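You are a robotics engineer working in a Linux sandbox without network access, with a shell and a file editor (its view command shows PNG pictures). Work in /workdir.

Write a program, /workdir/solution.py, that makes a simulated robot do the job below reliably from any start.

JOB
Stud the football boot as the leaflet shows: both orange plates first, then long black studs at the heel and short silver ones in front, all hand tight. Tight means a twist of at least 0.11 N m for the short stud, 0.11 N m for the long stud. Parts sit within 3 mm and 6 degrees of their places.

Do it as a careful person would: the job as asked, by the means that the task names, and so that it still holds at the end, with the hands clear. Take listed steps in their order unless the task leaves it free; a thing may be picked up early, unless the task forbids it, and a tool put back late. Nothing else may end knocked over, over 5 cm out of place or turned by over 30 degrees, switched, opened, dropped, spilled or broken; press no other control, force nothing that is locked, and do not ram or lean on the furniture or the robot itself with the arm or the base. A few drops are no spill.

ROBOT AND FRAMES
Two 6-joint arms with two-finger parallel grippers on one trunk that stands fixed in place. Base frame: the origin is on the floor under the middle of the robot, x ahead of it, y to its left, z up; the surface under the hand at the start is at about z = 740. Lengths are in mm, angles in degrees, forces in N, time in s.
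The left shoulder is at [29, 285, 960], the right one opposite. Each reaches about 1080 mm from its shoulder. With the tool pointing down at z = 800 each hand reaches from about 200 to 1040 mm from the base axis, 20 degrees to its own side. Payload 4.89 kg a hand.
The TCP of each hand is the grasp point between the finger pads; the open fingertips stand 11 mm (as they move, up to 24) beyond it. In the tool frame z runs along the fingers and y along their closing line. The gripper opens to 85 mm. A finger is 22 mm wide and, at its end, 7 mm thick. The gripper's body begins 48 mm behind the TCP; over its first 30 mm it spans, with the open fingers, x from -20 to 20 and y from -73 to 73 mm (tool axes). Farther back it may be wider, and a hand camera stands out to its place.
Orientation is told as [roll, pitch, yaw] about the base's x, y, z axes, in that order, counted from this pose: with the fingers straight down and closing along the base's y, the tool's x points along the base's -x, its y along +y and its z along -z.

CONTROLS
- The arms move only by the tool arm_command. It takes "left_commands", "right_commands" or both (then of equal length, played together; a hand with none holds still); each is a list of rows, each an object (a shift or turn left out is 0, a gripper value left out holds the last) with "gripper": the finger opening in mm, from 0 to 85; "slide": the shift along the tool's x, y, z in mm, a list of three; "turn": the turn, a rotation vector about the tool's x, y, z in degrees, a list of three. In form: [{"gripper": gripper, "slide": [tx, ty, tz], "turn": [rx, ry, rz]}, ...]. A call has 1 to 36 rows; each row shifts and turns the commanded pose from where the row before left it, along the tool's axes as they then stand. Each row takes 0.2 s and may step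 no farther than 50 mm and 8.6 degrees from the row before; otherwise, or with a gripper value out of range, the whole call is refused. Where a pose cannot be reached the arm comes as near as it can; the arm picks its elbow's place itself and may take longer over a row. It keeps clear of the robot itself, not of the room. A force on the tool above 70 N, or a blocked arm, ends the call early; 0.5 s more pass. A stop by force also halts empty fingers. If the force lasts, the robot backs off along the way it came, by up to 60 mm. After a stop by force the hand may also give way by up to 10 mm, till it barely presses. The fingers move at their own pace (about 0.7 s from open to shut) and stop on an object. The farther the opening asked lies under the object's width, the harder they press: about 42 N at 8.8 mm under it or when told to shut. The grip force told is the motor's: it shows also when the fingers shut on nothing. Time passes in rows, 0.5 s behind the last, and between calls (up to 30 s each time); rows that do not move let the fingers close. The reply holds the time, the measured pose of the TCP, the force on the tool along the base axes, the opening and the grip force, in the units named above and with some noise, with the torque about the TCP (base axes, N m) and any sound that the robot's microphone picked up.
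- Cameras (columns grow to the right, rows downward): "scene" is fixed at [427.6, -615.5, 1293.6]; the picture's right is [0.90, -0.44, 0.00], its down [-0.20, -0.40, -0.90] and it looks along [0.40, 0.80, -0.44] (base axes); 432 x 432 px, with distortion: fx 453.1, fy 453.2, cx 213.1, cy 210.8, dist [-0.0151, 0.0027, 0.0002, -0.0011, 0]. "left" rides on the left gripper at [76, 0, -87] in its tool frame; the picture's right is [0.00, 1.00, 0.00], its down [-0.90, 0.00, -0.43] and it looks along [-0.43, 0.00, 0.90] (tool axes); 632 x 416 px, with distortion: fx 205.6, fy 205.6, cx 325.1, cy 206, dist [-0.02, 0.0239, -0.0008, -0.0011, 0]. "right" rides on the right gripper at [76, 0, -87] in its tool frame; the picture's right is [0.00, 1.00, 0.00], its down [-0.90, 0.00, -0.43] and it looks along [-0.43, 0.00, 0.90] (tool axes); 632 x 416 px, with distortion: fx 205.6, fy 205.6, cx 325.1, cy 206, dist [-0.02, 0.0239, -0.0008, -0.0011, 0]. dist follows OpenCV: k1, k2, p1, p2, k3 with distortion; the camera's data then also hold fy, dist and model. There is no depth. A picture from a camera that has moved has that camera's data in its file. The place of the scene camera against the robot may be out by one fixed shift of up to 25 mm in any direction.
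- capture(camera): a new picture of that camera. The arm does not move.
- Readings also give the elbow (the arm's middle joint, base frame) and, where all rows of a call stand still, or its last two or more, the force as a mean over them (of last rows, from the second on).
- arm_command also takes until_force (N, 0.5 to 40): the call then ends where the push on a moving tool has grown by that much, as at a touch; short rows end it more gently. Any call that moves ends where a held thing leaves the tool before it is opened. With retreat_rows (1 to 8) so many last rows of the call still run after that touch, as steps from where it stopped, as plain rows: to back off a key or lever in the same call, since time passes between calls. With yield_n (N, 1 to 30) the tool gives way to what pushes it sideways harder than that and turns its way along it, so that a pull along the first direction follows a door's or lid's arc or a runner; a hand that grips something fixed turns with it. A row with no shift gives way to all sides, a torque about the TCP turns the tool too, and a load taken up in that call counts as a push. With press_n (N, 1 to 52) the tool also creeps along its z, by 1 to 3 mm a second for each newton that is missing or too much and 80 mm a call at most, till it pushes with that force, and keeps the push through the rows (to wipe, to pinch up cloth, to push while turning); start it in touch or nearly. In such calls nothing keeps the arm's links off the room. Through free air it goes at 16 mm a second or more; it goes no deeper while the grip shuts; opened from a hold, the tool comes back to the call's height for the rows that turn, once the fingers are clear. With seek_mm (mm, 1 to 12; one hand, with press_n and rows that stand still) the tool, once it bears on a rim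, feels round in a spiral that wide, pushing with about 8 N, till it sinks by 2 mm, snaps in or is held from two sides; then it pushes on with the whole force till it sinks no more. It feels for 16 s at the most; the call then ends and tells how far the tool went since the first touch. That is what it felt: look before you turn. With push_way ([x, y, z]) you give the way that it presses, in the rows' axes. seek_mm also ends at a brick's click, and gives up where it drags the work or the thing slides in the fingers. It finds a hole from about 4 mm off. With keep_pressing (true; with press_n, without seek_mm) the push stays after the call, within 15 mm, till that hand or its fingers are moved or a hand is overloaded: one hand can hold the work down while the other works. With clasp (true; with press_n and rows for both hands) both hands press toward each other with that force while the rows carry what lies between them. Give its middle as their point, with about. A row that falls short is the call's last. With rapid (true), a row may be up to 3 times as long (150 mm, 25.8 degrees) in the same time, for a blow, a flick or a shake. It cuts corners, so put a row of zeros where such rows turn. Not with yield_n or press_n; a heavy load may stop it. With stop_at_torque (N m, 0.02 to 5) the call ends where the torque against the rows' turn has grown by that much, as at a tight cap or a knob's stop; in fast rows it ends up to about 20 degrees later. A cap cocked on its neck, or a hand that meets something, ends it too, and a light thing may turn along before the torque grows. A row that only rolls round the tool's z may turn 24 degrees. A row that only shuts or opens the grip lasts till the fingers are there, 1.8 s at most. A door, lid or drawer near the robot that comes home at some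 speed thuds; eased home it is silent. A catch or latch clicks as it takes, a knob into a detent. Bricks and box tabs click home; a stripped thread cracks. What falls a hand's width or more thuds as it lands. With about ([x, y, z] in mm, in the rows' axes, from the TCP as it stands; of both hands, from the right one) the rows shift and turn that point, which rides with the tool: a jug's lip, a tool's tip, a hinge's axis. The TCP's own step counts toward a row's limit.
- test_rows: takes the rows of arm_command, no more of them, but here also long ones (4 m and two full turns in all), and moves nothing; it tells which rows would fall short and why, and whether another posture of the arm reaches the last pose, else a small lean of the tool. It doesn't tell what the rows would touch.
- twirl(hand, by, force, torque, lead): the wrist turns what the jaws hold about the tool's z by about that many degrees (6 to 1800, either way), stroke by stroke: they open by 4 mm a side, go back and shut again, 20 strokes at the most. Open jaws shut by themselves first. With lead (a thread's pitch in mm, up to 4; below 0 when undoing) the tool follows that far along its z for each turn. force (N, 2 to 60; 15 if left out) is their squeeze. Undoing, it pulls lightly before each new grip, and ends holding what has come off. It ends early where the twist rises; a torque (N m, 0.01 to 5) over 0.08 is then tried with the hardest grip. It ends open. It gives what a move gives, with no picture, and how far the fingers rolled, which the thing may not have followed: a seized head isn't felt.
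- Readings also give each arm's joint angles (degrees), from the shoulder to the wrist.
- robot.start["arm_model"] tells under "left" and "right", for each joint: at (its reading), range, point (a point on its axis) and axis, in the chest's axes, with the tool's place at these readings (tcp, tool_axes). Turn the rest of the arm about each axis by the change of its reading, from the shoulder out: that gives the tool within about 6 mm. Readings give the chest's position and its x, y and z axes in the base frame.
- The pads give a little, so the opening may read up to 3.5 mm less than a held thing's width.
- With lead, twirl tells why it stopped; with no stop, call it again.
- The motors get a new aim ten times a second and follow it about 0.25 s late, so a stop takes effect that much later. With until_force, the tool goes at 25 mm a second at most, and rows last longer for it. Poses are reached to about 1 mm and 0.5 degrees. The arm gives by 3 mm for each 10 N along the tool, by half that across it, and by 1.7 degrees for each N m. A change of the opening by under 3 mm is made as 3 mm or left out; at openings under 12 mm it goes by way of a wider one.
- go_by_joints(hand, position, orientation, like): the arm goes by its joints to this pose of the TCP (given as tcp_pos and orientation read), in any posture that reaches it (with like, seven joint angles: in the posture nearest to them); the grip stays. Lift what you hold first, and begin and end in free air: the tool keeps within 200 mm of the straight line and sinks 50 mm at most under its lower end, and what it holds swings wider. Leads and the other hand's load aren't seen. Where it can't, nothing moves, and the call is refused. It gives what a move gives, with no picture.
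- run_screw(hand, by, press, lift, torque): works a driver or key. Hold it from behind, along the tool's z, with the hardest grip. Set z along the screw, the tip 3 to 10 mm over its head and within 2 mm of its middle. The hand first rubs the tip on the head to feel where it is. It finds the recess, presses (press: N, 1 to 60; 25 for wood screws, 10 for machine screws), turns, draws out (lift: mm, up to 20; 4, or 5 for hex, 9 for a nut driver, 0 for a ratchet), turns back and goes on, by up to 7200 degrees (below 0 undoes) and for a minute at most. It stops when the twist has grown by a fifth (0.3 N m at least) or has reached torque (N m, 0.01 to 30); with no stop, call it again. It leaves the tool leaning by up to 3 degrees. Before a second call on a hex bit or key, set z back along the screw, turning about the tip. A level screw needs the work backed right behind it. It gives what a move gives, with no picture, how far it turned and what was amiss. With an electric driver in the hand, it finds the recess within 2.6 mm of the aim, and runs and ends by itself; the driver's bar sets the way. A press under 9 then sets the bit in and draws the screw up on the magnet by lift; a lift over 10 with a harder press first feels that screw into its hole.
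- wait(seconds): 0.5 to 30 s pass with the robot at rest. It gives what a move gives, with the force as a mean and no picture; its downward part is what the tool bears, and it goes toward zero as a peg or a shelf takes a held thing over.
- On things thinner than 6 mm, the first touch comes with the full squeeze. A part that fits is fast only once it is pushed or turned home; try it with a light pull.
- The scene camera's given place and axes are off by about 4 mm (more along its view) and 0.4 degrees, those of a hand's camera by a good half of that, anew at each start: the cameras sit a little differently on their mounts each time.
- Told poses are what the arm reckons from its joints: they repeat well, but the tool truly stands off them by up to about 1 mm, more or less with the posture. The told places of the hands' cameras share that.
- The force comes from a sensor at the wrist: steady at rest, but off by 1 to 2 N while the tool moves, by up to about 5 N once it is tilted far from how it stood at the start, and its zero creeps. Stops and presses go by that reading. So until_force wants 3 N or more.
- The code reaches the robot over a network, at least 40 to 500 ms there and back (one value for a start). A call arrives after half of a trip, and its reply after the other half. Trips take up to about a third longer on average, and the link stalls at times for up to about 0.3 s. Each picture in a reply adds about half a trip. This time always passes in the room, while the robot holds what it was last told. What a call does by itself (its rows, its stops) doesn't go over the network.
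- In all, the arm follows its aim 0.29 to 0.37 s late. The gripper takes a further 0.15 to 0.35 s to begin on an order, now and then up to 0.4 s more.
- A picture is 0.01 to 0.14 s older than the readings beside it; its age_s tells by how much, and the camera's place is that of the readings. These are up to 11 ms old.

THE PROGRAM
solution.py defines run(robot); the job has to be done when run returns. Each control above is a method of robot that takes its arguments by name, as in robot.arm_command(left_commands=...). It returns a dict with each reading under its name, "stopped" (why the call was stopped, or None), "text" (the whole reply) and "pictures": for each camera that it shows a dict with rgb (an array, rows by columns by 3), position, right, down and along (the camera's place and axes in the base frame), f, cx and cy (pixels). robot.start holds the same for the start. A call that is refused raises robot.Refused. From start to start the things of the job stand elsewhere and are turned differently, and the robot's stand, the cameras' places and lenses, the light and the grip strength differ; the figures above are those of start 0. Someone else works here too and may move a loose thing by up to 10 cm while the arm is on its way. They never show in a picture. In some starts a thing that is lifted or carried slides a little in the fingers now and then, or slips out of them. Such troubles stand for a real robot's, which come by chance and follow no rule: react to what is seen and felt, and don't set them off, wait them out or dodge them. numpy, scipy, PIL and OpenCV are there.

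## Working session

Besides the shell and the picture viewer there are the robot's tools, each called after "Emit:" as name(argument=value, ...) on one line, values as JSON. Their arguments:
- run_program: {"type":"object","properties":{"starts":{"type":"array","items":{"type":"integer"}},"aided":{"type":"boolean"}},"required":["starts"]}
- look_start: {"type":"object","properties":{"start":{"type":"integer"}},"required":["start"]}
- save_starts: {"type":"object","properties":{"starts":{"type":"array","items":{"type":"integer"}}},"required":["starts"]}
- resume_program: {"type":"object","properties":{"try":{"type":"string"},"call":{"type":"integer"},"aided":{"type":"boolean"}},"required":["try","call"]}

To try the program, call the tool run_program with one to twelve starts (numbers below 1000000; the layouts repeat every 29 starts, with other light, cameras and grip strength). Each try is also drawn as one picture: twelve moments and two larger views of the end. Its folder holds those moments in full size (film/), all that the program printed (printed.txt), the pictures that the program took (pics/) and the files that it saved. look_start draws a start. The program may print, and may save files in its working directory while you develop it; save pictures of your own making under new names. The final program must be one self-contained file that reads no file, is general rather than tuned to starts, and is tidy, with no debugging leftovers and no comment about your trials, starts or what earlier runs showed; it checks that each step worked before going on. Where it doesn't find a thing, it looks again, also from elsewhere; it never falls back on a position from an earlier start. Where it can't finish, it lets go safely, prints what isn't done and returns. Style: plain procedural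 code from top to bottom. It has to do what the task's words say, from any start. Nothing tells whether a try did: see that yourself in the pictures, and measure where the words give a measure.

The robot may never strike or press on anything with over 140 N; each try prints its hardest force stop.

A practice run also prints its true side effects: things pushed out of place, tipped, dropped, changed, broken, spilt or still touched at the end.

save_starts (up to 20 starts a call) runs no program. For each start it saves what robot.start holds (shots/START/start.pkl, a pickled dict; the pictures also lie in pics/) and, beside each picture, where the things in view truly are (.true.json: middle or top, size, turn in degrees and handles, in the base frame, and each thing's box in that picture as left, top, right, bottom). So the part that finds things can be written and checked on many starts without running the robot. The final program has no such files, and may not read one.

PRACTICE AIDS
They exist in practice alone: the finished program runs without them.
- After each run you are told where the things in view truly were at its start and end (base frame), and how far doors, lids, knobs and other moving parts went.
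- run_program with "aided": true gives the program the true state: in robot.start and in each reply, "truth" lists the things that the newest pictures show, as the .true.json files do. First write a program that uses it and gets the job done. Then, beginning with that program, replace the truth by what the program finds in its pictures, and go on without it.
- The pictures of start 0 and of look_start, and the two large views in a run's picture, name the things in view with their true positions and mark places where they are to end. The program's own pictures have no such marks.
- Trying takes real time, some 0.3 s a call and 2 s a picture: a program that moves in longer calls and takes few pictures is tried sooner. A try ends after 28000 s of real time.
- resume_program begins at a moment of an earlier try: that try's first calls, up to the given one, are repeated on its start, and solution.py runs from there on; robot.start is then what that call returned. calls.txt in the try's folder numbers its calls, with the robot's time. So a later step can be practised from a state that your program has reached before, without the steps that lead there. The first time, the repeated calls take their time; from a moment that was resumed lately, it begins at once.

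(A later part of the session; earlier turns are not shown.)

```bash
cd /workdir && cat src/60_handling.py src/65_plates.py
```

```text
# ---------------------------------------------------------------- taking and putting down
# A hold tells which hand has which part: the part's origin in the tool frame, the hand's
# lean less the part's, and whether the part points the opposite way to the hand.

def hold_of(hand, name, pose, part):
    reverse = abs(wrap(part[3] - pose[3])) > 90
    return {"hand": hand, "name": name, "reverse": reverse,
            "offset": ((part[:3] - pose[:3]) @ axes_of(pose)) * [1, 0, 1],
            "angle": wrap(pose[4] - (flipped(part) if reverse else part)[4])}


def held_pose(hold):
    """Where the held part is now."""
    pose = measured_pose(hold["hand"])
    part = shifted(pose, measured_axes(hold["hand"]) @ hold["offset"]) - [0, 0, 0, 0, hold["angle"]]
    return flipped(part) if hold["reverse"] else part


def carrying(hold, part):
    """The hand's pose at which the held part has this pose."""
    part = flipped(part) if hold["reverse"] else part
    yaw = wrap(part[3], ahead_at(hold["hand"], part))
    return holding(part[:3], yaw, wrap(part[4] + hold["angle"]), hold["offset"])


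def pad_offset(name, across, *placings):
    """Where a point of a part lies in the tool frame when the pads reach as far over it as they may.
    Each placing is the hand's lean and the point's height above the lowest that a finger may come."""
    beyond = [(11 * abs(np.sin(lean)) - across * np.sin(lean) - height) / np.cos(lean)
              for lean, height in ((np.radians(lean), height) for lean, height in placings)]
    return np.array([across, 0, fingertip(WIDTH[name]) + max(-5.0, *beyond)])


def grips(hand, name):
    return abs(reading(hand, "finger_gap") - WIDTH[name]) < 5.5


def refit(view, name, part, partly_hidden):
    """A resting part's pose, measured afresh near where it should be, or None if it is not there."""
    if name in PLATES:
        pose, quality = locate_plate(view, name, part, 3.5)
        log("   refit", name, r1(pose - part, 2), r1(quality, 2))
        return pose if quality > 0.11 else None
    score, pose = fit_stud([view], name, stud_middle(name, part), part[4:], 4.5, 0, part[3:4])[0]
    log("   refit", name, r1(pose - part), r1(score), partly_hidden)
    if score > 20:
        return pose
    return part if partly_hidden and score > 8 else None


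def take(hold, part, squeezed, way, cloud):
    """Come along the way, see that the part is still there, and grip it.
    The part's second pose is the one that the closing fingers will turn it to."""
    hand, name = hold["hand"], hold["name"]
    travel(hand, way, OPENING[name])
    view = look(hand)
    seen = refit(view, name, part, not in_sight(view["position"], part[:3], cloud))
    if seen is None or distance(seen, part) > 7:
        raise Trouble("it is no longer where it was seen")
    seen = squeezed + seen - part
    pose = carrying(hold, np.append(seen[:4], squeezed[4]))
    forward = axes_of(pose)[:, 2]
    move(hand, shifted(pose, -16 * forward), step=10)
    if feel(hand, 16 * forward):
        if np.linalg.norm(aim(hand) - pose) > 7:
            raise Trouble("the fingers met something on their way to it")
        move(hand, shifted(aim(hand), (fingertip(OPENING[name]) - fingertip(WIDTH[name]) - 0.5) * forward))
    play(hand, [0.0])
    if not grips(hand, name):
        raise Trouble("the fingers missed it")
    STATE["hold"] = hold_of(hand, name, measured_pose(hand), seen)


def lift(hand):
    move(hand, shifted(aim(hand), 10 * UP), step=5)


def let_go(hand, opening):
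    play(hand, [opening])
    STATE["hold"] = None
    take_measured_as_aim(hand)


def free_places():
    """Places on the bare table that both hands reach, the handiest first."""
    view = STATE["overview"]
    bare, points = from_above(view, (sum(tints(view)) < 0.2) * past_boot(view), TABLE, 3.0)
    room = 3.0 * cv2.distanceTransform((bare > 0.5).astype(np.uint8), cv2.DIST_L2, 5)
    handy = on_boot([[-60, -170, TABLE]])[0]
    places = [point for point in points[::8, ::8][room[::8, ::8] > 62]
              if all(distance(point, stud) > 62 for stud in STATE["studs"])
              and all(reachable(hand, np.append(point + 30 * UP, [ahead_at(hand, point), 0]), 15) for hand in HANDS)]
    return sorted(places, key=lambda place: distance(place, handy))[:25]


def staging_tilt(angle):
    """The most upright tilt at which a stud held at this angle can be put down, and the hand's lean for it."""
    for rest in (STANDING, LEANING, LYING, HEAD_DOWN):
        tilt = -rest if angle > 0 else rest
        lean = np.clip(wrap(tilt + angle), -32, 32)
        if abs(wrap(tilt + angle) - lean) <= {STANDING: 0, LEANING: 16, LYING: 30, HEAD_DOWN: 90}[rest]:
            return rest, lean


def set_down():
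    """Put the held part on a free place of the table, from where either hand can take it."""
    hold = STATE["hold"]
    hand, name = hold["hand"], hold["name"]
    rest, lean = (None, hold["angle"]) if name in PLATES else staging_tilt(hold["angle"])
    height = 0.0 if name in PLATES else rest_height(name, rest)
    turns = (0, 30, -30, 90, -90, 160, -160)
    for place in free_places():
        cloud = surroundings([STATE["overview"]], place)
        for turn in turns if lean >= hold["angle"] or name in PLATES else turns[::-1]:
            pose = holding(place + (height + 8) * UP, ahead_at(hand, place) + turn, lean, hold["offset"])
            way = way_in(hand, pose, OPENING[name], cloud)
            if way:
                travel(hand, way + [pose])
                feel(hand, -16 * UP, 3.0)
                let_go(hand, OPENING[name])
                STATE["last_seen"][name] = place
                rise(hand)
                return
    raise Trouble("there is no free place to put it down")


def lower_and_release():
    """Put down what is held: on a free place, or else right below. If it is gone, note where."""
    hand, name = STATE["hold"]["hand"], STATE["hold"]["name"]
    for put_down in (set_down, lambda: feel(hand, (TABLE - aim(hand)[2]) * UP)):
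        play(hand, [0.0])
        if STATE["hold"] and reading(hand, "finger_gap") > 3:
            try:
                put_down()
                break
            except Trouble:
                take_measured_as_aim(hand)
    if STATE["hold"]:
        STATE["last_seen"][name] = aim(hand)[:3]
        let_go(hand, OPENING[name])


def withdraw():
    """After trouble: free the fingers and lift both hands clear."""
    if STATE["hold"]:
        lower_and_release()
    for hand in HANDS:
        if reading(hand, "grasp_force") > 5:
            let_go(hand, min(85.0, reading(hand, "finger_gap") + 7))
        if aim(hand)[2] < TRAVEL - 2:
            rise(hand)


# ---------------------------------------------------------------- fitting the plates

def plate_seats(hand, name):
    """The poses in which a plate sits on the boot."""
    boot, (x, y, yaw) = STATE["boots"][hand], PLATES[name]["place"]
    middle = placed(np.array([[x, y, SOLE]]), boot)[0]
    return [np.append(middle, [boot[3] + yaw + turn, 0]) for turn in PLATES[name]["alike"]]


def way_to_seat(hold, cloud):
    """The seat that the held plate can be brought to, and the hand's way there; or None."""
    for seat in sorted(plate_seats(hold["hand"], hold["name"]),
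                       key=lambda seat: abs(posture(hold["hand"], carrying(hold, seat))["roll"])):
        way = way_in(hold["hand"], shifted(carrying(hold, seat), 2 * UP), OPENING[hold["name"]], cloud)
        if way:
            return seat, way
    return None


def plan_plate(name, plate):
    """The best hold on a plate and the way to it. One that reaches the boot comes before one that does not."""
    cloud, choices = fixed_cloud(), []
    for hand, part, lean in itertools.product(HANDS, (plate, flipped(plate)), (0, 8, -8, 16, -16, 24, -24)):
        offset = pad_offset(name, 4.0 * np.sign(lean), (lean, -PLATES[name]["ledge"] - 0.8))
        pose = holding(plate[:3], wrap(part[3], ahead_at(hand, plate)), lean, offset)
        hold = hold_of(hand, name, pose, plate)
        way = way_in(hand, shifted(pose, 1.5 * UP), OPENING[name], cloud)
        if way:
            cost = abs(lean) + 0.02 * abs(posture(hand, pose)["roll"]) + 3 * (hand != STATE["overview"]["hand"])
            choices.append((cost + (0 if way_to_seat(hold, cloud) else 100), hold, way))
    if not choices:
        raise Trouble("neither hand can get at it")
    return min(choices, key=lambda choice: choice[0])[1:]


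def is_seated(view, name):
    for seat in plate_seats(view["hand"], name):
        pose, quality = fit_plate([view], name, seat, [1.5, 1.5, 1.5, 2, 0])
        log("   seated?", r1(pose - seat, 2), r1(quality, 2))
        if quality > 0.12 and distance(pose, seat) < 2.6 and abs(pose[2] - SOLE) < 3 and abs(pose[3] - seat[3]) < 4:
            return True
    return False


def measure_held_plate():
    """Measure how the plate sits in the fingers now."""
    hand, name = STATE["hold"]["hand"], STATE["hold"]["name"]
    pose, quality = fit_plate([look(hand)], name, held_pose(STATE["hold"]), [1.5, 1.5, 1.5, 2, 2])
    log("   held", name, r1(pose - held_pose(STATE["hold"]), 2), r1(quality, 2))
    if quality < 0.11 or not grips(hand, name):
        raise Trouble("it no longer sits properly in the fingers")
    hold = hold_of(hand, name, measured_pose(hand), pose)
    if np.linalg.norm(hold["offset"] - STATE["hold"]["offset"]) > 1.5 or abs(hold["angle"] - STATE["hold"]["angle"]) > 2:
        STATE["hold"] = hold


def seat_plate():
    """Lower the held plate over its bosses till it rests on the sole; False if the hand can't get there."""
    hand, name = STATE["hold"]["hand"], STATE["hold"]["name"]
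    plan = way_to_seat(STATE["hold"], fixed_cloud())
    if not plan:
        return False
    seat, way = plan
    travel(hand, way)
    for nudge in NUDGES:
        measure_held_plate()
        pose = carrying(STATE["hold"], shifted(seat, np.append(2.2 * nudge, 9)))
        arrive(hand, pose)
        touched = feel(hand, -13 * UP)
        log("   touch", touched, r1(held_pose(STATE["hold"]) - seat, 2))
        if touched and held_pose(STATE["hold"])[2] < SOLE + 2.4:
            let_go(hand, OPENING[name])
            return True
        move(hand, pose, step=5)
    raise Trouble("it does not go down over its bosses")


def fit_plate_to_boot(name):
    """One round of work on a plate; True once a picture shows it seated."""
    plate = find_plate(name)
    if not is_seated(STATE["overview"], name):
        hold, way = plan_plate(name, plate)
        take(hold, plate, plate, way, fixed_cloud())
        lift(hold["hand"])
        if not seat_plate():
            set_down()
            return False
        seat = STATE["last_seen"][name] = plate_seats(hold["hand"], name)[0]
        above = np.append(seat[:2], [950, aim(hold["hand"])[3], 0])
        if not is_seated(look_from(hold["hand"], shifted(above, 30 * heading(above[3]))), name):
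            raise Trouble("the picture does not show it seated")
    return True
```

```bash
cd /workdir && cat src/70_studs.py src/90_run.py dev/log.py dev/main.py dev/ed.py
```

```text
# ---------------------------------------------------------------- fitting the studs

def socket_of(hand, number):
    return placed(at_height(SOCKETS[[number]], MOUTH), STATE["boots"][hand])[0]


def turning_arc(hand, point, lean, offset, cloud):
    """The longest run of poses, in the sense that tightens, in which the hand can circle a point that
    has this offset in the tool frame. At its two ends there is also room to open the fingers."""
    yaws = ahead_at(hand, point) + np.linspace(164, -164, 43)
    poses = [holding(point, yaw, lean, offset) for yaw in yaws]
    runs = itertools.groupby(poses, lambda pose: is_clear(hand, pose, WIDTH["short"], cloud))
    arc = max([list(run) for clear, run in runs if clear], key=len, default=[])
    for end in (0, -1):
        while arc and clearance(hand, arc[end], STROKE_OPENING + 3, cloud) < 5.5:
            arc.pop(end)
    return arc


def span(arc):
    return arc[0][3] - arc[-1][3] if arc else 0.0


def starting_arc(hold, number, cloud):
    """The arc through which the held stud can be turned on its socket."""
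    if abs(hold["angle"]) > 27:
        return []
    point = socket_of(hold["hand"], number) + (THREAD_LENGTH - 0.5) * UP
    return turning_arc(hold["hand"], point, hold["angle"], hold["offset"], cloud)


def stud_holds(hand, kind, stud, ground):
    """Ways to hold a resting stud, for its socket or only for putting it down elsewhere. Each has its
    cost, whether it is meant for the socket, the hand, its pose, and the stud's pose once it is squeezed."""
    axis = upright(*stud[3:])
    point, ahead = stud[:3] + 2 * axis, ahead_at(hand, stud)
    yaws = list(ahead + np.arange(-165, 166, 15.0))
    if stud[4] % 180:
        yaws += [wrap(stud[3], ahead), wrap(stud[3] + 180, ahead)]
    for yaw, lean in itertools.product(yaws, range(-56, 41, 8)):
        tilt = np.degrees(np.arctan2(-axis @ heading(yaw), axis[2]))
        askew, angle = np.degrees(np.arcsin(abs(axis @ heading(yaw + 90)))), wrap(lean - tilt)
        part = np.append(point - 2 * upright(yaw, tilt), [yaw, tilt])
        rest = staging_tilt(angle)[0]
        cost = (0.6 * abs(angle) + 0.4 * abs(lean) + 3 * max(0, abs(lean) - 32) + 2 * askew
                + 0.02 * abs(yaw - ahead) + 3 * (hand != STATE["overview"]["hand"]))
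        uses = [(False, 60 + rest, [(angle, 4.8)] if rest == STANDING else [])] if askew < 50 else []
        if askew < 20 and abs(angle) <= 25:
            uses.append((True, 0, [(angle, 3.0)]))
        for (direct, extra, put), across in itertools.product(uses, (0, 3.5, -3.5, 7, -7)):
            offset = pad_offset(kind, across, (lean, point[2] - ground - 1.7), *put)
            beyond = offset[2] - fingertip(WIDTH[kind])
            if beyond < (4 if abs(angle) < 35 else -2):
                yield (cost + extra + 3 * max(beyond, -4) + abs(across), direct, hand,
                       holding(point, yaw, lean, offset), part)


def plan_stud(kind, number, stud, ground, cloud):
    """The best hold on a stud, the stud's pose in line with it, and the way there."""
    choices = [choice for hand in HANDS for choice in stud_holds(hand, kind, stud, ground)]
    boot_cloud, spans = fixed_cloud(), {}
    for cost, direct, hand, pose, part in sorted(choices, key=lambda choice: choice[0]):
        hold = hold_of(hand, kind, pose, part)
        key = (hand, round(hold["angle"] / 2), *hold["offset"].round())
        if spans.get(key, 360) < 90 and direct:
            continue
        way = way_in(hand, pose, OPENING[kind], cloud)
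        if way and direct:
            spans[key] = span(starting_arc(hold, number, boot_cloud))
        if way and (not direct or spans[key] >= 90):
            log("   plan", r1(cost), direct, hand, r1(pose), r1(part), r1(hold["offset"]), r1(spans.get(key, 0)))
            return hold, part, way
    raise Trouble("neither hand can get at it")


def has_caught(hand):
    """Whether the held stud stays down when the hand pulls lightly."""
    pose, height = aim(hand), reading(hand, "tcp_pos")[2]
    play(hand, [shifted(pose, lift * UP) for lift in (2.0, 4.0, 4.0, 4.0)])
    log("   pull", r1(reading(hand, "ft_force")), r1(reading(hand, "tcp_pos")[2] - height, 2))
    return reading(hand, "tcp_pos")[2] - height < 1.5


def start_thread(number):
    """Set the held stud on its socket and turn it till the thread catches; False if the hand can't."""
    hand, kind = STATE["hold"]["hand"], STATE["hold"]["name"]
    arc = starting_arc(STATE["hold"], number, fixed_cloud())
    if span(arc) < 55:
        return False
    arc = arc[max(0, len(arc) // 2 - 6):][:13]
    travel(hand, [shifted(arc[0], HOVER * UP)])
    for nudge in NUDGES[:5]:
        above = shifted(arc[0], np.append(1.8 * nudge, 11))
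        arrive(hand, above)
        if not feel(hand, -18 * UP) or not grips(hand, kind):
            raise Trouble("it does not meet its socket")
        shift = aim(hand)[:3] - arc[0][:3] - 1.2 * UP
        log("   touch", r1(shift, 2))
        stopped = play(hand, [shifted(pose, shift) for pose in arc])
        if has_caught(hand) and grips(hand, kind):
            STATE["turned"][number] = arc[0][3] - aim(hand)[3]
            log("   caught", STATE["turned"][number])
            let_go(hand, STROKE_OPENING + 3)
            return True
        if stopped:
            raise Trouble(stopped)
        move(hand, *[shifted(pose, above[:3] - arc[0][:3]) for pose in arc[::-1]])
    raise Trouble("its thread does not catch")


def stroke_arc(number):
    """The hand and the arc for tightening a stud by its flange: as upright and as long as can be had."""
    cloud, choices = fixed_cloud(), []
    for lean in (0, 6, 12, 18, 24, 30):
        for hand in HANDS:
            offset = pad_offset("short", 0, (lean, 1.4))
            arc = turning_arc(hand, socket_of(hand, number) + 3 * UP, lean, offset, cloud)
            choices.append((span(arc) - 3 * lean + 20 * (aim(hand)[2] < TRAVEL), hand, arc))
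        _, hand, arc = max(choices, key=lambda choice: choice[0])
        if span(arc) >= 140:
            break
    if span(arc) < 50:
        raise Trouble("neither hand can turn it there")
    return hand, arc


def twist_on(hand, point):
    """The torque in N m that the hand feels about an upright line through this point."""
    lever = (reading(hand, "tcp_pos") - point) / 1000
    return (reading(hand, "ft_torque") + np.cross(lever, reading(hand, "ft_force")))[2]


def measured_turn(hand, arc, socket, idle):
    """Turn a snug stud in small steps till the twist is firm or the pads slide, and let go.
    Gives the twist that the stud bore over the last steps."""
    twists, steps = [], along(arc[:8], 1, 2.7)
    for first in range(0, len(steps), 2):
        play(hand, steps[first:first + 2])
        twists.append(twist_on(hand, socket))
        if len(twists) >= 4 and np.mean(twists[-4:]) - idle > FIRM:
            break
    let_go(hand, STROKE_OPENING)
    log("   twists", r1(twists, 2), r1(idle, 3), r1(twist_on(hand, socket), 3))
    return np.mean(twists[-4:]) - (idle + twist_on(hand, socket)) / 2


def tighten(number, kind):
    """Turn a started stud in, stroke by stroke, till a measured turn shows that it bears the full twist."""
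    hand, arc = stroke_arc(number)
    socket = socket_of(hand, number)
    stroke = arc[1:] if arc[0][4] else between(arc[0], arc[-1], 1, 23.5)
    travel(hand, [shifted(arc[0], 24 * UP)], STROKE_OPENING + 3)
    snug, limit = False, STATE["turned"][number] + 6 * 360
    while STATE["turned"][number] < limit:
        arrive(hand, shifted(arc[0], 10 * UP))
        if feel(hand, -10 * UP, 5.0):
            if aim(hand)[2] > arc[0][2] + 2.5:
                raise Trouble("the fingers met something on their way to it")
            arc, stroke = ([shifted(pose, 0.8 * UP) for pose in poses] for poses in (arc, stroke))
            continue
        idle = twist_on(hand, socket)
        play(hand, [0.0])
        if not grips(hand, kind):
            break
        if snug:
            twist = measured_turn(hand, arc, socket, idle)
            log("   twist", r1(twist, 3), r1(STATE["turned"][number]))
            if twist >= TIGHT:
                print("The %s stud in socket %d bears %.2f N m." % (kind, number + 1, twist))
                return True
            snug, limit = twist > SNUG / 2, limit - 200
        else:
            snug = bool(play(hand, stroke, stop_at_torque=SNUG))
            let_go(hand, STROKE_OPENING)
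        STATE["turned"][number] += arc[0][3] - aim(hand)[3]
        log("   turned", r1(STATE["turned"][number]), snug)
        back = [pose for pose in [arc[0], *stroke][::-1] if pose[3] > aim(hand)[3] - 4]
        lifted = [shifted(pose, 10 * UP) for pose in back]
        if play(hand, along([aim(hand), shifted(aim(hand), 10 * UP), lifted[0]], 10) + lifted[1:]):
            raise Trouble("the hand was held up on its way back")
    del STATE["turned"][number]
    raise Trouble("it does not come tight")


def fit_stud_to_boot(number, kind):
    """One round of work on a stud; True once it is tight in its socket."""
    if number not in STATE["turned"]:
        stud, ground, cloud = find_stud(kind)
        hold, part, way = plan_stud(kind, number, stud, ground, cloud)
        take(hold, stud, part, way, cloud)
        if np.linalg.norm(stud[:3] - socket_of(hold["hand"], number)) < 7 and has_caught(hold["hand"]):
            STATE["turned"][number] = 0.0
            let_go(hold["hand"], STROKE_OPENING + 3)
        else:
            lift(hold["hand"])
            if not start_thread(number):
                set_down()
                return False
    return tighten(number, kind)


# ---------------------------------------------------------------- the job

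def begin(robot):
    STATE.clear()
    STATE.update(robot=robot, reply=robot.start, aim={}, aim_axes={}, mount={}, boots={}, hold=None,
                 way_out={hand: [] for hand in HANDS}, done=[], turned={}, studs=[], no_stud=[],
                 arms={hand: arm_sizes(robot.start, hand) for hand in HANDS})
    for hand in HANDS:
        take_measured_as_aim(hand)
        calibrate_camera(hand, robot.start["pictures"][hand])


def persist(what, step, *arguments):
    """Repeat a step till it tells that it is done, backing off after each trouble."""
    for _ in range(10):
        try:
            if step(*arguments):
                return True
        except Trouble as trouble:
            print("%s: %s." % (what, trouble))
            log("TROUBLE", what, trouble)
            try:
                withdraw()
            except Trouble as trouble:
                print("Backing off: %s." % trouble)
                log("TROUBLE backing off", trouble)
    return False


def run(robot):
    begin(robot)
    if persist("The boot", find_boot):
        left, right = on_boot(at_height(LOOKOUTS[1::-1], TABLE))
        STATE["last_seen"] = {"forefoot": left, "heel": left, "short": right, "long": right}
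        for name in PLATES:
            if not persist("The %s plate" % name, fit_plate_to_boot, name):
                break
            STATE["done"].append(name)
        else:
            for number, kind in STUD_ORDER:
                if persist("The %s stud for socket %d" % (kind, number + 1), fit_stud_to_boot, number, kind):
                    STATE["done"].append(number)
    for hand in HANDS:
        persist("The %s hand" % hand, lambda: park(hand) or True)
    missing = ["the %s plate" % name for name in PLATES if name not in STATE["done"]]
    missing += ["the %s stud in socket %d" % (kind, number + 1) for number, kind in STUD_ORDER if number not in STATE["done"]]
    print("Not done: %s." % ", ".join(missing) if missing else "Both plates are on and all six studs are tight.")


# ---- dev logging
import pickle, time
np.set_printoptions(precision=1, suppress=True, linewidth=200)
LOG = open("log.txt", "w")
def log(*a):
    print(*a, file=LOG); LOG.flush()
def r1(v, n=1): return np.round(np.array(v, float), n).tolist()
LIMIT = 1600
class Enough(Exception): pass
class Logged:
    def __init__(self, robot):
        self.robot, self.start, self.Refused, self.n = robot, robot.start, robot.Refused, 0
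    def capture(self, camera):
        r = self.robot.capture(camera=camera); self.n += 1
        self.truth = r.get("truth", [])
        rec = {"picture": r["pictures"][camera], "hand": camera, "truth": self.truth,
               "reply": {k: v for k, v in STATE["reply"].items() if k not in ("pictures", "text", "truth")},
               "now": {k: v for k, v in r.items() if k not in ("pictures", "text", "truth")},
               "state": {k: v for k, v in STATE.items() if k not in ("robot", "reply")}}
        pickle.dump(rec, open("v_%03d.pkl" % self.n, "wb"))
        cv2.imwrite("v_%03d.png" % self.n, rec["picture"]["rgb"][..., ::-1])
        log("#%d capture" % self.n, camera)
        hold = STATE.get("hold")
        if hold and self.truth:
            p = held_pose(hold)
            for t in self.truth:
                if hold["name"] in t["name"] and np.linalg.norm(np.array(t["centre"]) - p[:3]) < 30:
                    up = {"short": 5.5, "long": 8, "heel": 2.5, "forefoot": 8}[hold["name"]]
                    log("   truth-held", r1(t["centre"] - p[:3] - up * upright(*p[3:])), t.get("yaw"), t.get("tilt"), "expected lean", r1(p[4]))
        return r
    def __getattr__(self, name):
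        def call(**kw):
            if STATE["reply"]["t"] > LIMIT: raise Enough()
            r = getattr(self.robot, name)(**kw); self.n += 1
            for h in HANDS:
                if h + "_commands" in kw or kw.get("hand") == h:
                    log("#%d t%.1f %s n%d" % (self.n, r["t"], h[0], len(kw.get(h + "_commands", []))),
                        {k: v for k, v in kw.items() if "commands" not in k} or "", r1(r[h + "_tcp_pos"]), r1(r[h + "_orientation"]),
                        "F", r1(r[h + "_ft_force"]), "T", r1(r[h + "_ft_torque"], 3), "g", r[h + "_finger_gap"], r[h + "_grasp_force"],
                        ("STOP " + r["stopped"][:150]) if r["stopped"] else "")
            for l in r["text"].split("\n"):
                if any(w in l.lower() for w in ("sound", "heard", "click", "thud", "crack", "seek", "sank", "short")): log("    >>", l[:260])
            return r
        return call


_run = run
def run(robot):
    try:
        _run(Logged(robot))
    except Enough:
        print("dev time limit")
    log("END")
def sub(f,a,b):
    f='/workdir/src/'+f; s=open(f).read(); assert s.count(a)==1,(f,s.count(a),a); open(f,'w').write(s.replace(a,b))
def fn(f,name,new):
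    import re
    f='/workdir/src/'+f; s=open(f).read(); i=s.index('def %s('%name); m=re.search(r'\n\n\n(?=\S)',s[i:]); j=i+m.start() if m else len(s.rstrip())
    if new.strip(): s=s[:i]+new.strip('\n')+s[j:]
    else: s=s[:i]+s[j:].lstrip('\n')
    open(f,'w').write(s.rstrip()+'\n')
H,M,V,PS,SS,SE,HA,PL,ST,R='10_head.py 20_motion.py 30_vision.py 35_plates_seen.py 40_studs_seen.py 50_search.py 60_handling.py 65_plates.py 70_studs.py 90_run.py'.split()
```

```bash
cd /workdir && cat src/30_vision.py src/35_plates_seen.py
```

```text
# ---------------------------------------------------------------- pictures

def as_view(picture, hand):
    """A hand camera's picture with its corrected place, and the hand's pose."""
    axes = measured_axes(hand)
    return {"rgb": picture["rgb"].astype(np.float32) + 4,
            "position": reading(hand, "tcp_pos") + axes @ STATE["mount"][hand],
            "axes": np.array([picture["right"], picture["down"], picture["along"]]),
            "focal": np.array([picture["f"], picture.get("fy", picture["f"])]),
            "centre": np.array([picture["cx"], picture["cy"]]),
            "dist": np.array(picture.get("dist", np.zeros(5)), float),
            "hand": hand, "tcp": reading(hand, "tcp_pos"), "tool": axes,
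            "opening": float(reading(hand, "finger_gap"))}


def look(hand):
    return as_view(STATE["robot"].capture(camera=hand)["pictures"][hand], hand)


def project(view, points):
    local = (points - view["position"]) @ view["axes"].T
    depth = np.maximum(local[..., 2], 5.0)
    x, y = np.clip(local[..., 0] / depth, -2.5, 2.5), np.clip(local[..., 1] / depth, -2.5, 2.5)
    k1, k2, p1, p2, k3 = view["dist"]
    r = x * x + y * y
    radial = 1 + r * (k1 + r * (k2 + r * k3))
    return np.stack([x * radial + 2 * p1 * x * y + p2 * (r + 2 * x * x),
                     y * radial + p1 * (r + 2 * y * y) + 2 * p2 * x * y], -1) * view["focal"] + view["centre"]


def on_level(view, pixels, z):
    """Where the rays of these pixels meet the height z."""
    matrix = np.vstack([np.column_stack([np.diag(view["focal"]), view["centre"]]), [0, 0, 1]])
    flat = cv2.undistortPoints(np.array(pixels, float).reshape(-1, 1, 2), matrix, view["dist"])[:, 0]
    rays = at_height(flat, 1.0) @ view["axes"]
    return view["position"] + rays * ((z - view["position"][2]) / np.minimum(rays[:, 2:], -0.05))


def sample(image, pixels):
    if image.ndim == 3:
        return np.stack([sample(image[..., k], pixels) for k in range(image.shape[2])], -1)
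    return map_coordinates(image, [pixels[..., 1], pixels[..., 0]], order=1, cval=0.0)


def blur(image, sigma):
    return cv2.GaussianBlur(image, (0, 0), sigma)


def cover(view, mask, points):
    """Clear the mask where the convex hull of the points shows."""
    cv2.fillConvexPoly(mask, cv2.convexHull(project(view, points).round().astype(np.int32)), 0)


def past_hand(view):
    """1 where the camera sees past its own hand."""
    mask = np.ones(view["rgb"].shape[:2], np.float32)
    for corners in box_corners(hand_boxes(view["opening"])[:5]):
        for side in (1, -1):
            cover(view, mask, view["tcp"] + (corners * [1, side, 1]) @ view["tool"].T)
    return cv2.erode(mask, np.ones((3, 3), np.uint8))


def past_boot(view):
    """1 where the camera sees past its own hand and the boot."""
    mask = past_hand(view)
    cover(view, mask, on_boot(boot_points()))
    return cv2.erode(mask, np.ones((5, 5), np.uint8))


def from_above(view, image, z, step):
    """The image laid out on the boot's surroundings at this height, and the points of its cells."""
    across, along_boot = np.meshgrid(np.arange(-300, 166, step), np.arange(-560, 500, step))
    points = on_boot(np.column_stack([along_boot.ravel(), across.ravel(), np.full(across.size, z)]))
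    points = points.reshape(*across.shape, 3)
    pixels = project(view, points).astype(np.float32)
    return cv2.remap(image, pixels[..., 0], pixels[..., 1], cv2.INTER_LINEAR), points


def tints(view):
    """How much redder than green, and greener than blue, each pixel is."""
    logs = np.log(blur(view["rgb"], 0.6) + 4)
    return logs[..., 0] - logs[..., 1], logs[..., 1] - logs[..., 2]


def calibrate_camera(hand, picture):
    """Find where the camera sits on the hand, from the pale rims of the open fingers."""
    STATE["mount"][hand] = (picture["position"] - reading(hand, "tcp_pos")) @ measured_axes(hand)
    view = as_view(picture, hand)
    inner, outer = view["opening"] / 2 + 1.7, view["opening"] / 2 + 6.9
    back, front = fingertip(view["opening"]) - 37.2, fingertip(view["opening"]) - 2.7
    edges = [(y, z, out, 0) for z in np.linspace(back + 3, front - 4, 10) for y, out in ((inner, -0.6), (outer, 0.6))]
    edges += [(y, back, 0, -0.6) for y in np.linspace(inner + 1, outer - 1, 6)]
    edges += [(y, front, 0, 1.0) for y in np.linspace(inner + 1, outer - 1, 3)]
    points = np.array([[11, side * y, z] for y, z, _, _ in edges for side in (1, -1)])
    normals = np.array([[0, side * dy, dz] for _, _, dy, dz in edges for side in (1, -1)])
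    light = np.sqrt(blur(view["rgb"].mean(2), 0.6))

    def score(shifts):
        pale, dark = (sample(light, project(view, view["tcp"] + (p - shifts[:, None]) @ view["tool"].T))
                      for p in (points - normals, points + normals))
        return np.clip(pale - dark, -1, 1.5).mean(1)

    shift, quality = climb(score, [0, 0, 0], [1, 1, 1], reach=9)
    STATE["mount"][hand] += shift
    return quality > 0.6


# ---------------------------------------------------------------- finding the boot

def brass_spots(view):
    """Pixel centres of small yellow spots on a pale ground."""
    rgb = view["rgb"]
    yellow = blur(np.log(rgb[..., 1] / rgb[..., 2]), 0.7)
    ground = cv2.medianBlur(np.clip(rgb, 1, 255).astype(np.uint8), 41).astype(np.float32)
    extra = yellow - np.log(ground[..., 1] / ground[..., 2])
    pale = (ground.min(2) > 0.6 * ground.max(2)) & (ground.min(2) > 70)
    mask = cv2.morphologyEx(((extra > 0.3) & pale).astype(np.uint8), cv2.MORPH_CLOSE, np.ones((3, 3), np.uint8))
    outlines = cv2.findContours(mask, cv2.RETR_EXTERNAL, cv2.CHAIN_APPROX_NONE)[0]
    moments = [cv2.moments(cv2.convexHull(outline)) for outline in outlines]
    return np.array([[m["m10"] / m["m00"], m["m01"] / m["m00"]] for m in moments if 4 < m["m00"] < 900]).reshape(-1, 2)


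def match_pattern(pattern, spots, tolerance):
    """The frame [x, y, 0, yaw] that lays the most points of a flat pattern on spots, and their number."""
    frames = []
    for i, j in itertools.permutations(range(len(spots)), 2):
        for a, b in itertools.combinations(range(len(pattern)), 2):
            seen, known = spots[j, :2] - spots[i, :2], pattern[b] - pattern[a]
            if abs(np.hypot(*seen) - np.hypot(*known)) < tolerance:
                yaw = wrap(bearing(seen) - bearing(known))
                middle = placed(at_height((pattern[[a]] + pattern[[b]]) / 2, 0), [0, 0, 0, yaw, 0])[0]
                frames.append(np.append((spots[i, :2] + spots[j, :2]) / 2 - middle[:2], [0, yaw, 0]))
    if not frames:
        return None, 0
    misses = np.linalg.norm(placed(at_height(pattern, 0), frames)[:, :, None, :2] - spots[:, :2], axis=3).min(2)
    best = np.minimum(misses / tolerance, 1).sum(1).argmin()
    return frames[best], int((misses[best] < tolerance).sum())


def fit_sockets(views, boot):
    """Refine the boot's pose on the outlines of its bare brass sockets, as seen from several sides.
    Also gives what is left of the error in the camera's place, which turns with the hand,
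    and how well the sockets show."""
    rim = circle(1.0, 20)
    middles = at_height(SOCKETS, SOLE + PLATE_THICKNESS / 2)
    blues = [np.log(blur(view["rgb"][..., 2], 0.7)) for view in views]
    shown = [sample(past_hand(view), project(view, placed(middles, boot)[:, None] + 9 * rim)).min(1) for view in views]

    def score(rows):
        total = -0.002 * (rows[:, 5:] ** 2).sum(1)
        for view, blue, weight in zip(views, blues, shown):
            centres = (placed(middles, rows[:, :5]) - (rows[:, 5:] @ view["tool"].T[:2])[:, None])[:, :, None]
            slant = (centres - view["position"]) * [1, 1, 0] / (view["position"][2] - centres[..., 2:])
            outline = centres + 5.3 * rim + 1.6 * slant * np.tanh(4 * (slant * rim).sum(-1, keepdims=True))
            inside, outside = project(view, outline - 0.9 * rim), project(view, outline + 0.9 * rim)
            total += np.tanh(sample(blue, outside) - sample(blue, inside)).mean(2) @ weight / max(np.sum(shown), 6)
        return total

    row = climb(score, np.append(boot, [0, 0]), [1.2, 1.2, 0, 0.6, 0, 0, 0], reach=4, halvings=2)[0]
    row, quality = climb(score, row, [0.5, 0.5, 0.5, 0.25, 0, 0.5, 0.5], halvings=3)
    log("   boot", r1(row, 2), r1(quality, 2), r1(np.sum(shown, 0)))
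    return row[:5] * [1, 1, 0, 1, 0], row[5:], quality


def boot_in(view):
    """The boot's pose, if a view shows its pattern of sockets."""
    pixels = brass_spots(view)
    spots = on_level(view, pixels, SOLE + 3) if len(pixels) else np.zeros((0, 3))
    spots = spots[(spots[:, 0] > 400) & (np.hypot(spots[:, 0], spots[:, 1]) < 1150)]
    pose, count = match_pattern(SOCKETS, spots[:60], 5.0)
    return pose if count >= 5 else None


# ---------------------------------------------------------------- seeing plates
# A plate's pose is that of the middle of its underside.

def plate_edges(name):
    """Points along a plate's outline and holes, and normals that point away from its material."""
    outline, ring = at_height(PLATES[name]["outline"], 0), circle(1.0, 16)
    points = [np.append(hole, 0) + 6.1 * ring for hole in PLATES[name]["holes"]]
    normals = [-ring] * len(points)
    for start, end in zip(outline, np.roll(outline, -1, 0)):
        count = int(np.linalg.norm(end - start) / 3)
        points.append(np.linspace(start, end, count + 2)[1:-1])
        normals.append(np.tile(np.cross(unit(end - start), UP), (count, 1)))
    return np.vstack(points), np.vstack(normals)


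def fit_plate(views, name, pose, steps):
    """Refine a plate's pose on its edges; also gives how well the views confirm them.
    A sixth step lets the plate tip sideways as well."""
    points, normals = plate_edges(name)
    tops = points + PLATE_THICKNESS * UP
    reds = [(view["rgb"][..., 0] - view["rgb"][..., 1]) / blur(view["rgb"][..., 0] + 20, 12) for view in views]

    def score(rows, width):
        poses, tip = rows[:, :5], Rotation.from_euler("x", rows[:, 5:], degrees=True).as_matrix()
        low, high = placed(points @ tip, poses), placed(tops @ tip, poses)
        outward = placed(normals @ tip, poses * [0, 0, 0, 1, 1])
        total, count = 0, 10
        for view, red, weight in zip(views, blurred, weights):
            edges = np.where(((view["position"] - low) * outward).sum(-1, keepdims=True) < 0, high, low)
            pixels = project(view, edges)
            across = width * unit(project(view, edges + 0.1 * outward) - pixels + 1e-9)
            total = total + (sample(red, pixels - across) - sample(red, pixels + across)) @ weight
            count += weight.sum()
        return total / count

    row, steps = np.append(pose, 0), np.append(steps, 0)[:6]
    for width, scale, halvings in ((3.0, 1.0, 2), (1.2, 0.25, 3)):
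        blurred = [blur(red, width / 2) for red in reds]
        weights = [sample(past_hand(view), project(view, placed(tops, row[:5]))) for view in views]
        reach = 2 if scale == 1 and not steps[5] else 1
        row, quality = climb(lambda rows: score(rows, width), row, scale * steps, reach, halvings)
    return row[:5], quality


def locate_plate(view, name, rough, doubt):
    """A resting plate's pose in a view, and how well it shows. It is taken to lie flat on
    the nearest surface where that is within this doubt about its height."""
    pose, quality = fit_plate([view], name, rough, [1.5, 1.5, 2, 2, 4, 4])
    level = min((TABLE, BOARD, SOLE, MOUTH), key=lambda level: abs(level - pose[2]))
    log("   plate", name, r1(rough), r1(pose), r1(quality, 2))
    if abs(pose[2] - level) < doubt and abs(pose[4]) < 2 * doubt:
        pose = fit_plate([view], name, np.append(pose[:2], [level, pose[3], 0]), [1.5, 1.5, 0, 2, 0, 4])[0]
    return pose, quality


def plate_spots(view, name):
    """For each level, the pose in which the plate's shape best fits the orange in a view; the best comes first."""
    step, spots = 2.0, []
    orange = np.clip((tints(view)[0] - 0.34) / 0.22, 0, 1)
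    for level in (BOARD, TABLE, SOLE):
        visible = past_hand(view) if level == SOLE else past_boot(view)
        image, points = from_above(view, orange * visible, level + PLATE_THICKNESS, step)
        fits = []
        for yaw in range(0, 360 // len(PLATES[name]["alike"]), 10):
            outline = placed(at_height(PLATES[name]["outline"], 0), [0, 0, 0, yaw, 0])[:, 1::-1] / step + 34
            inside = cv2.fillConvexPoly(np.zeros((69, 69), np.float32), outline.round().astype(np.int32), 1)
            outside = cv2.dilate(inside, np.ones((3, 3), np.uint8), iterations=4) - inside
            inside -= cv2.erode(inside, np.ones((3, 3), np.uint8), iterations=4)
            match = cv2.filter2D(image, -1, inside / inside.sum() - outside / outside.sum())
            place = points[np.unravel_index(match.argmax(), match.shape)]
            fits.append((match.max(), np.append(place[:2], [level, STATE["boot"][3] + yaw, 0])))
        spots.append(max(fits, key=lambda fit: fit[0]))
    return [pose for match, pose in sorted(spots, key=lambda spot: -spot[0]) if match > 0.55]
```

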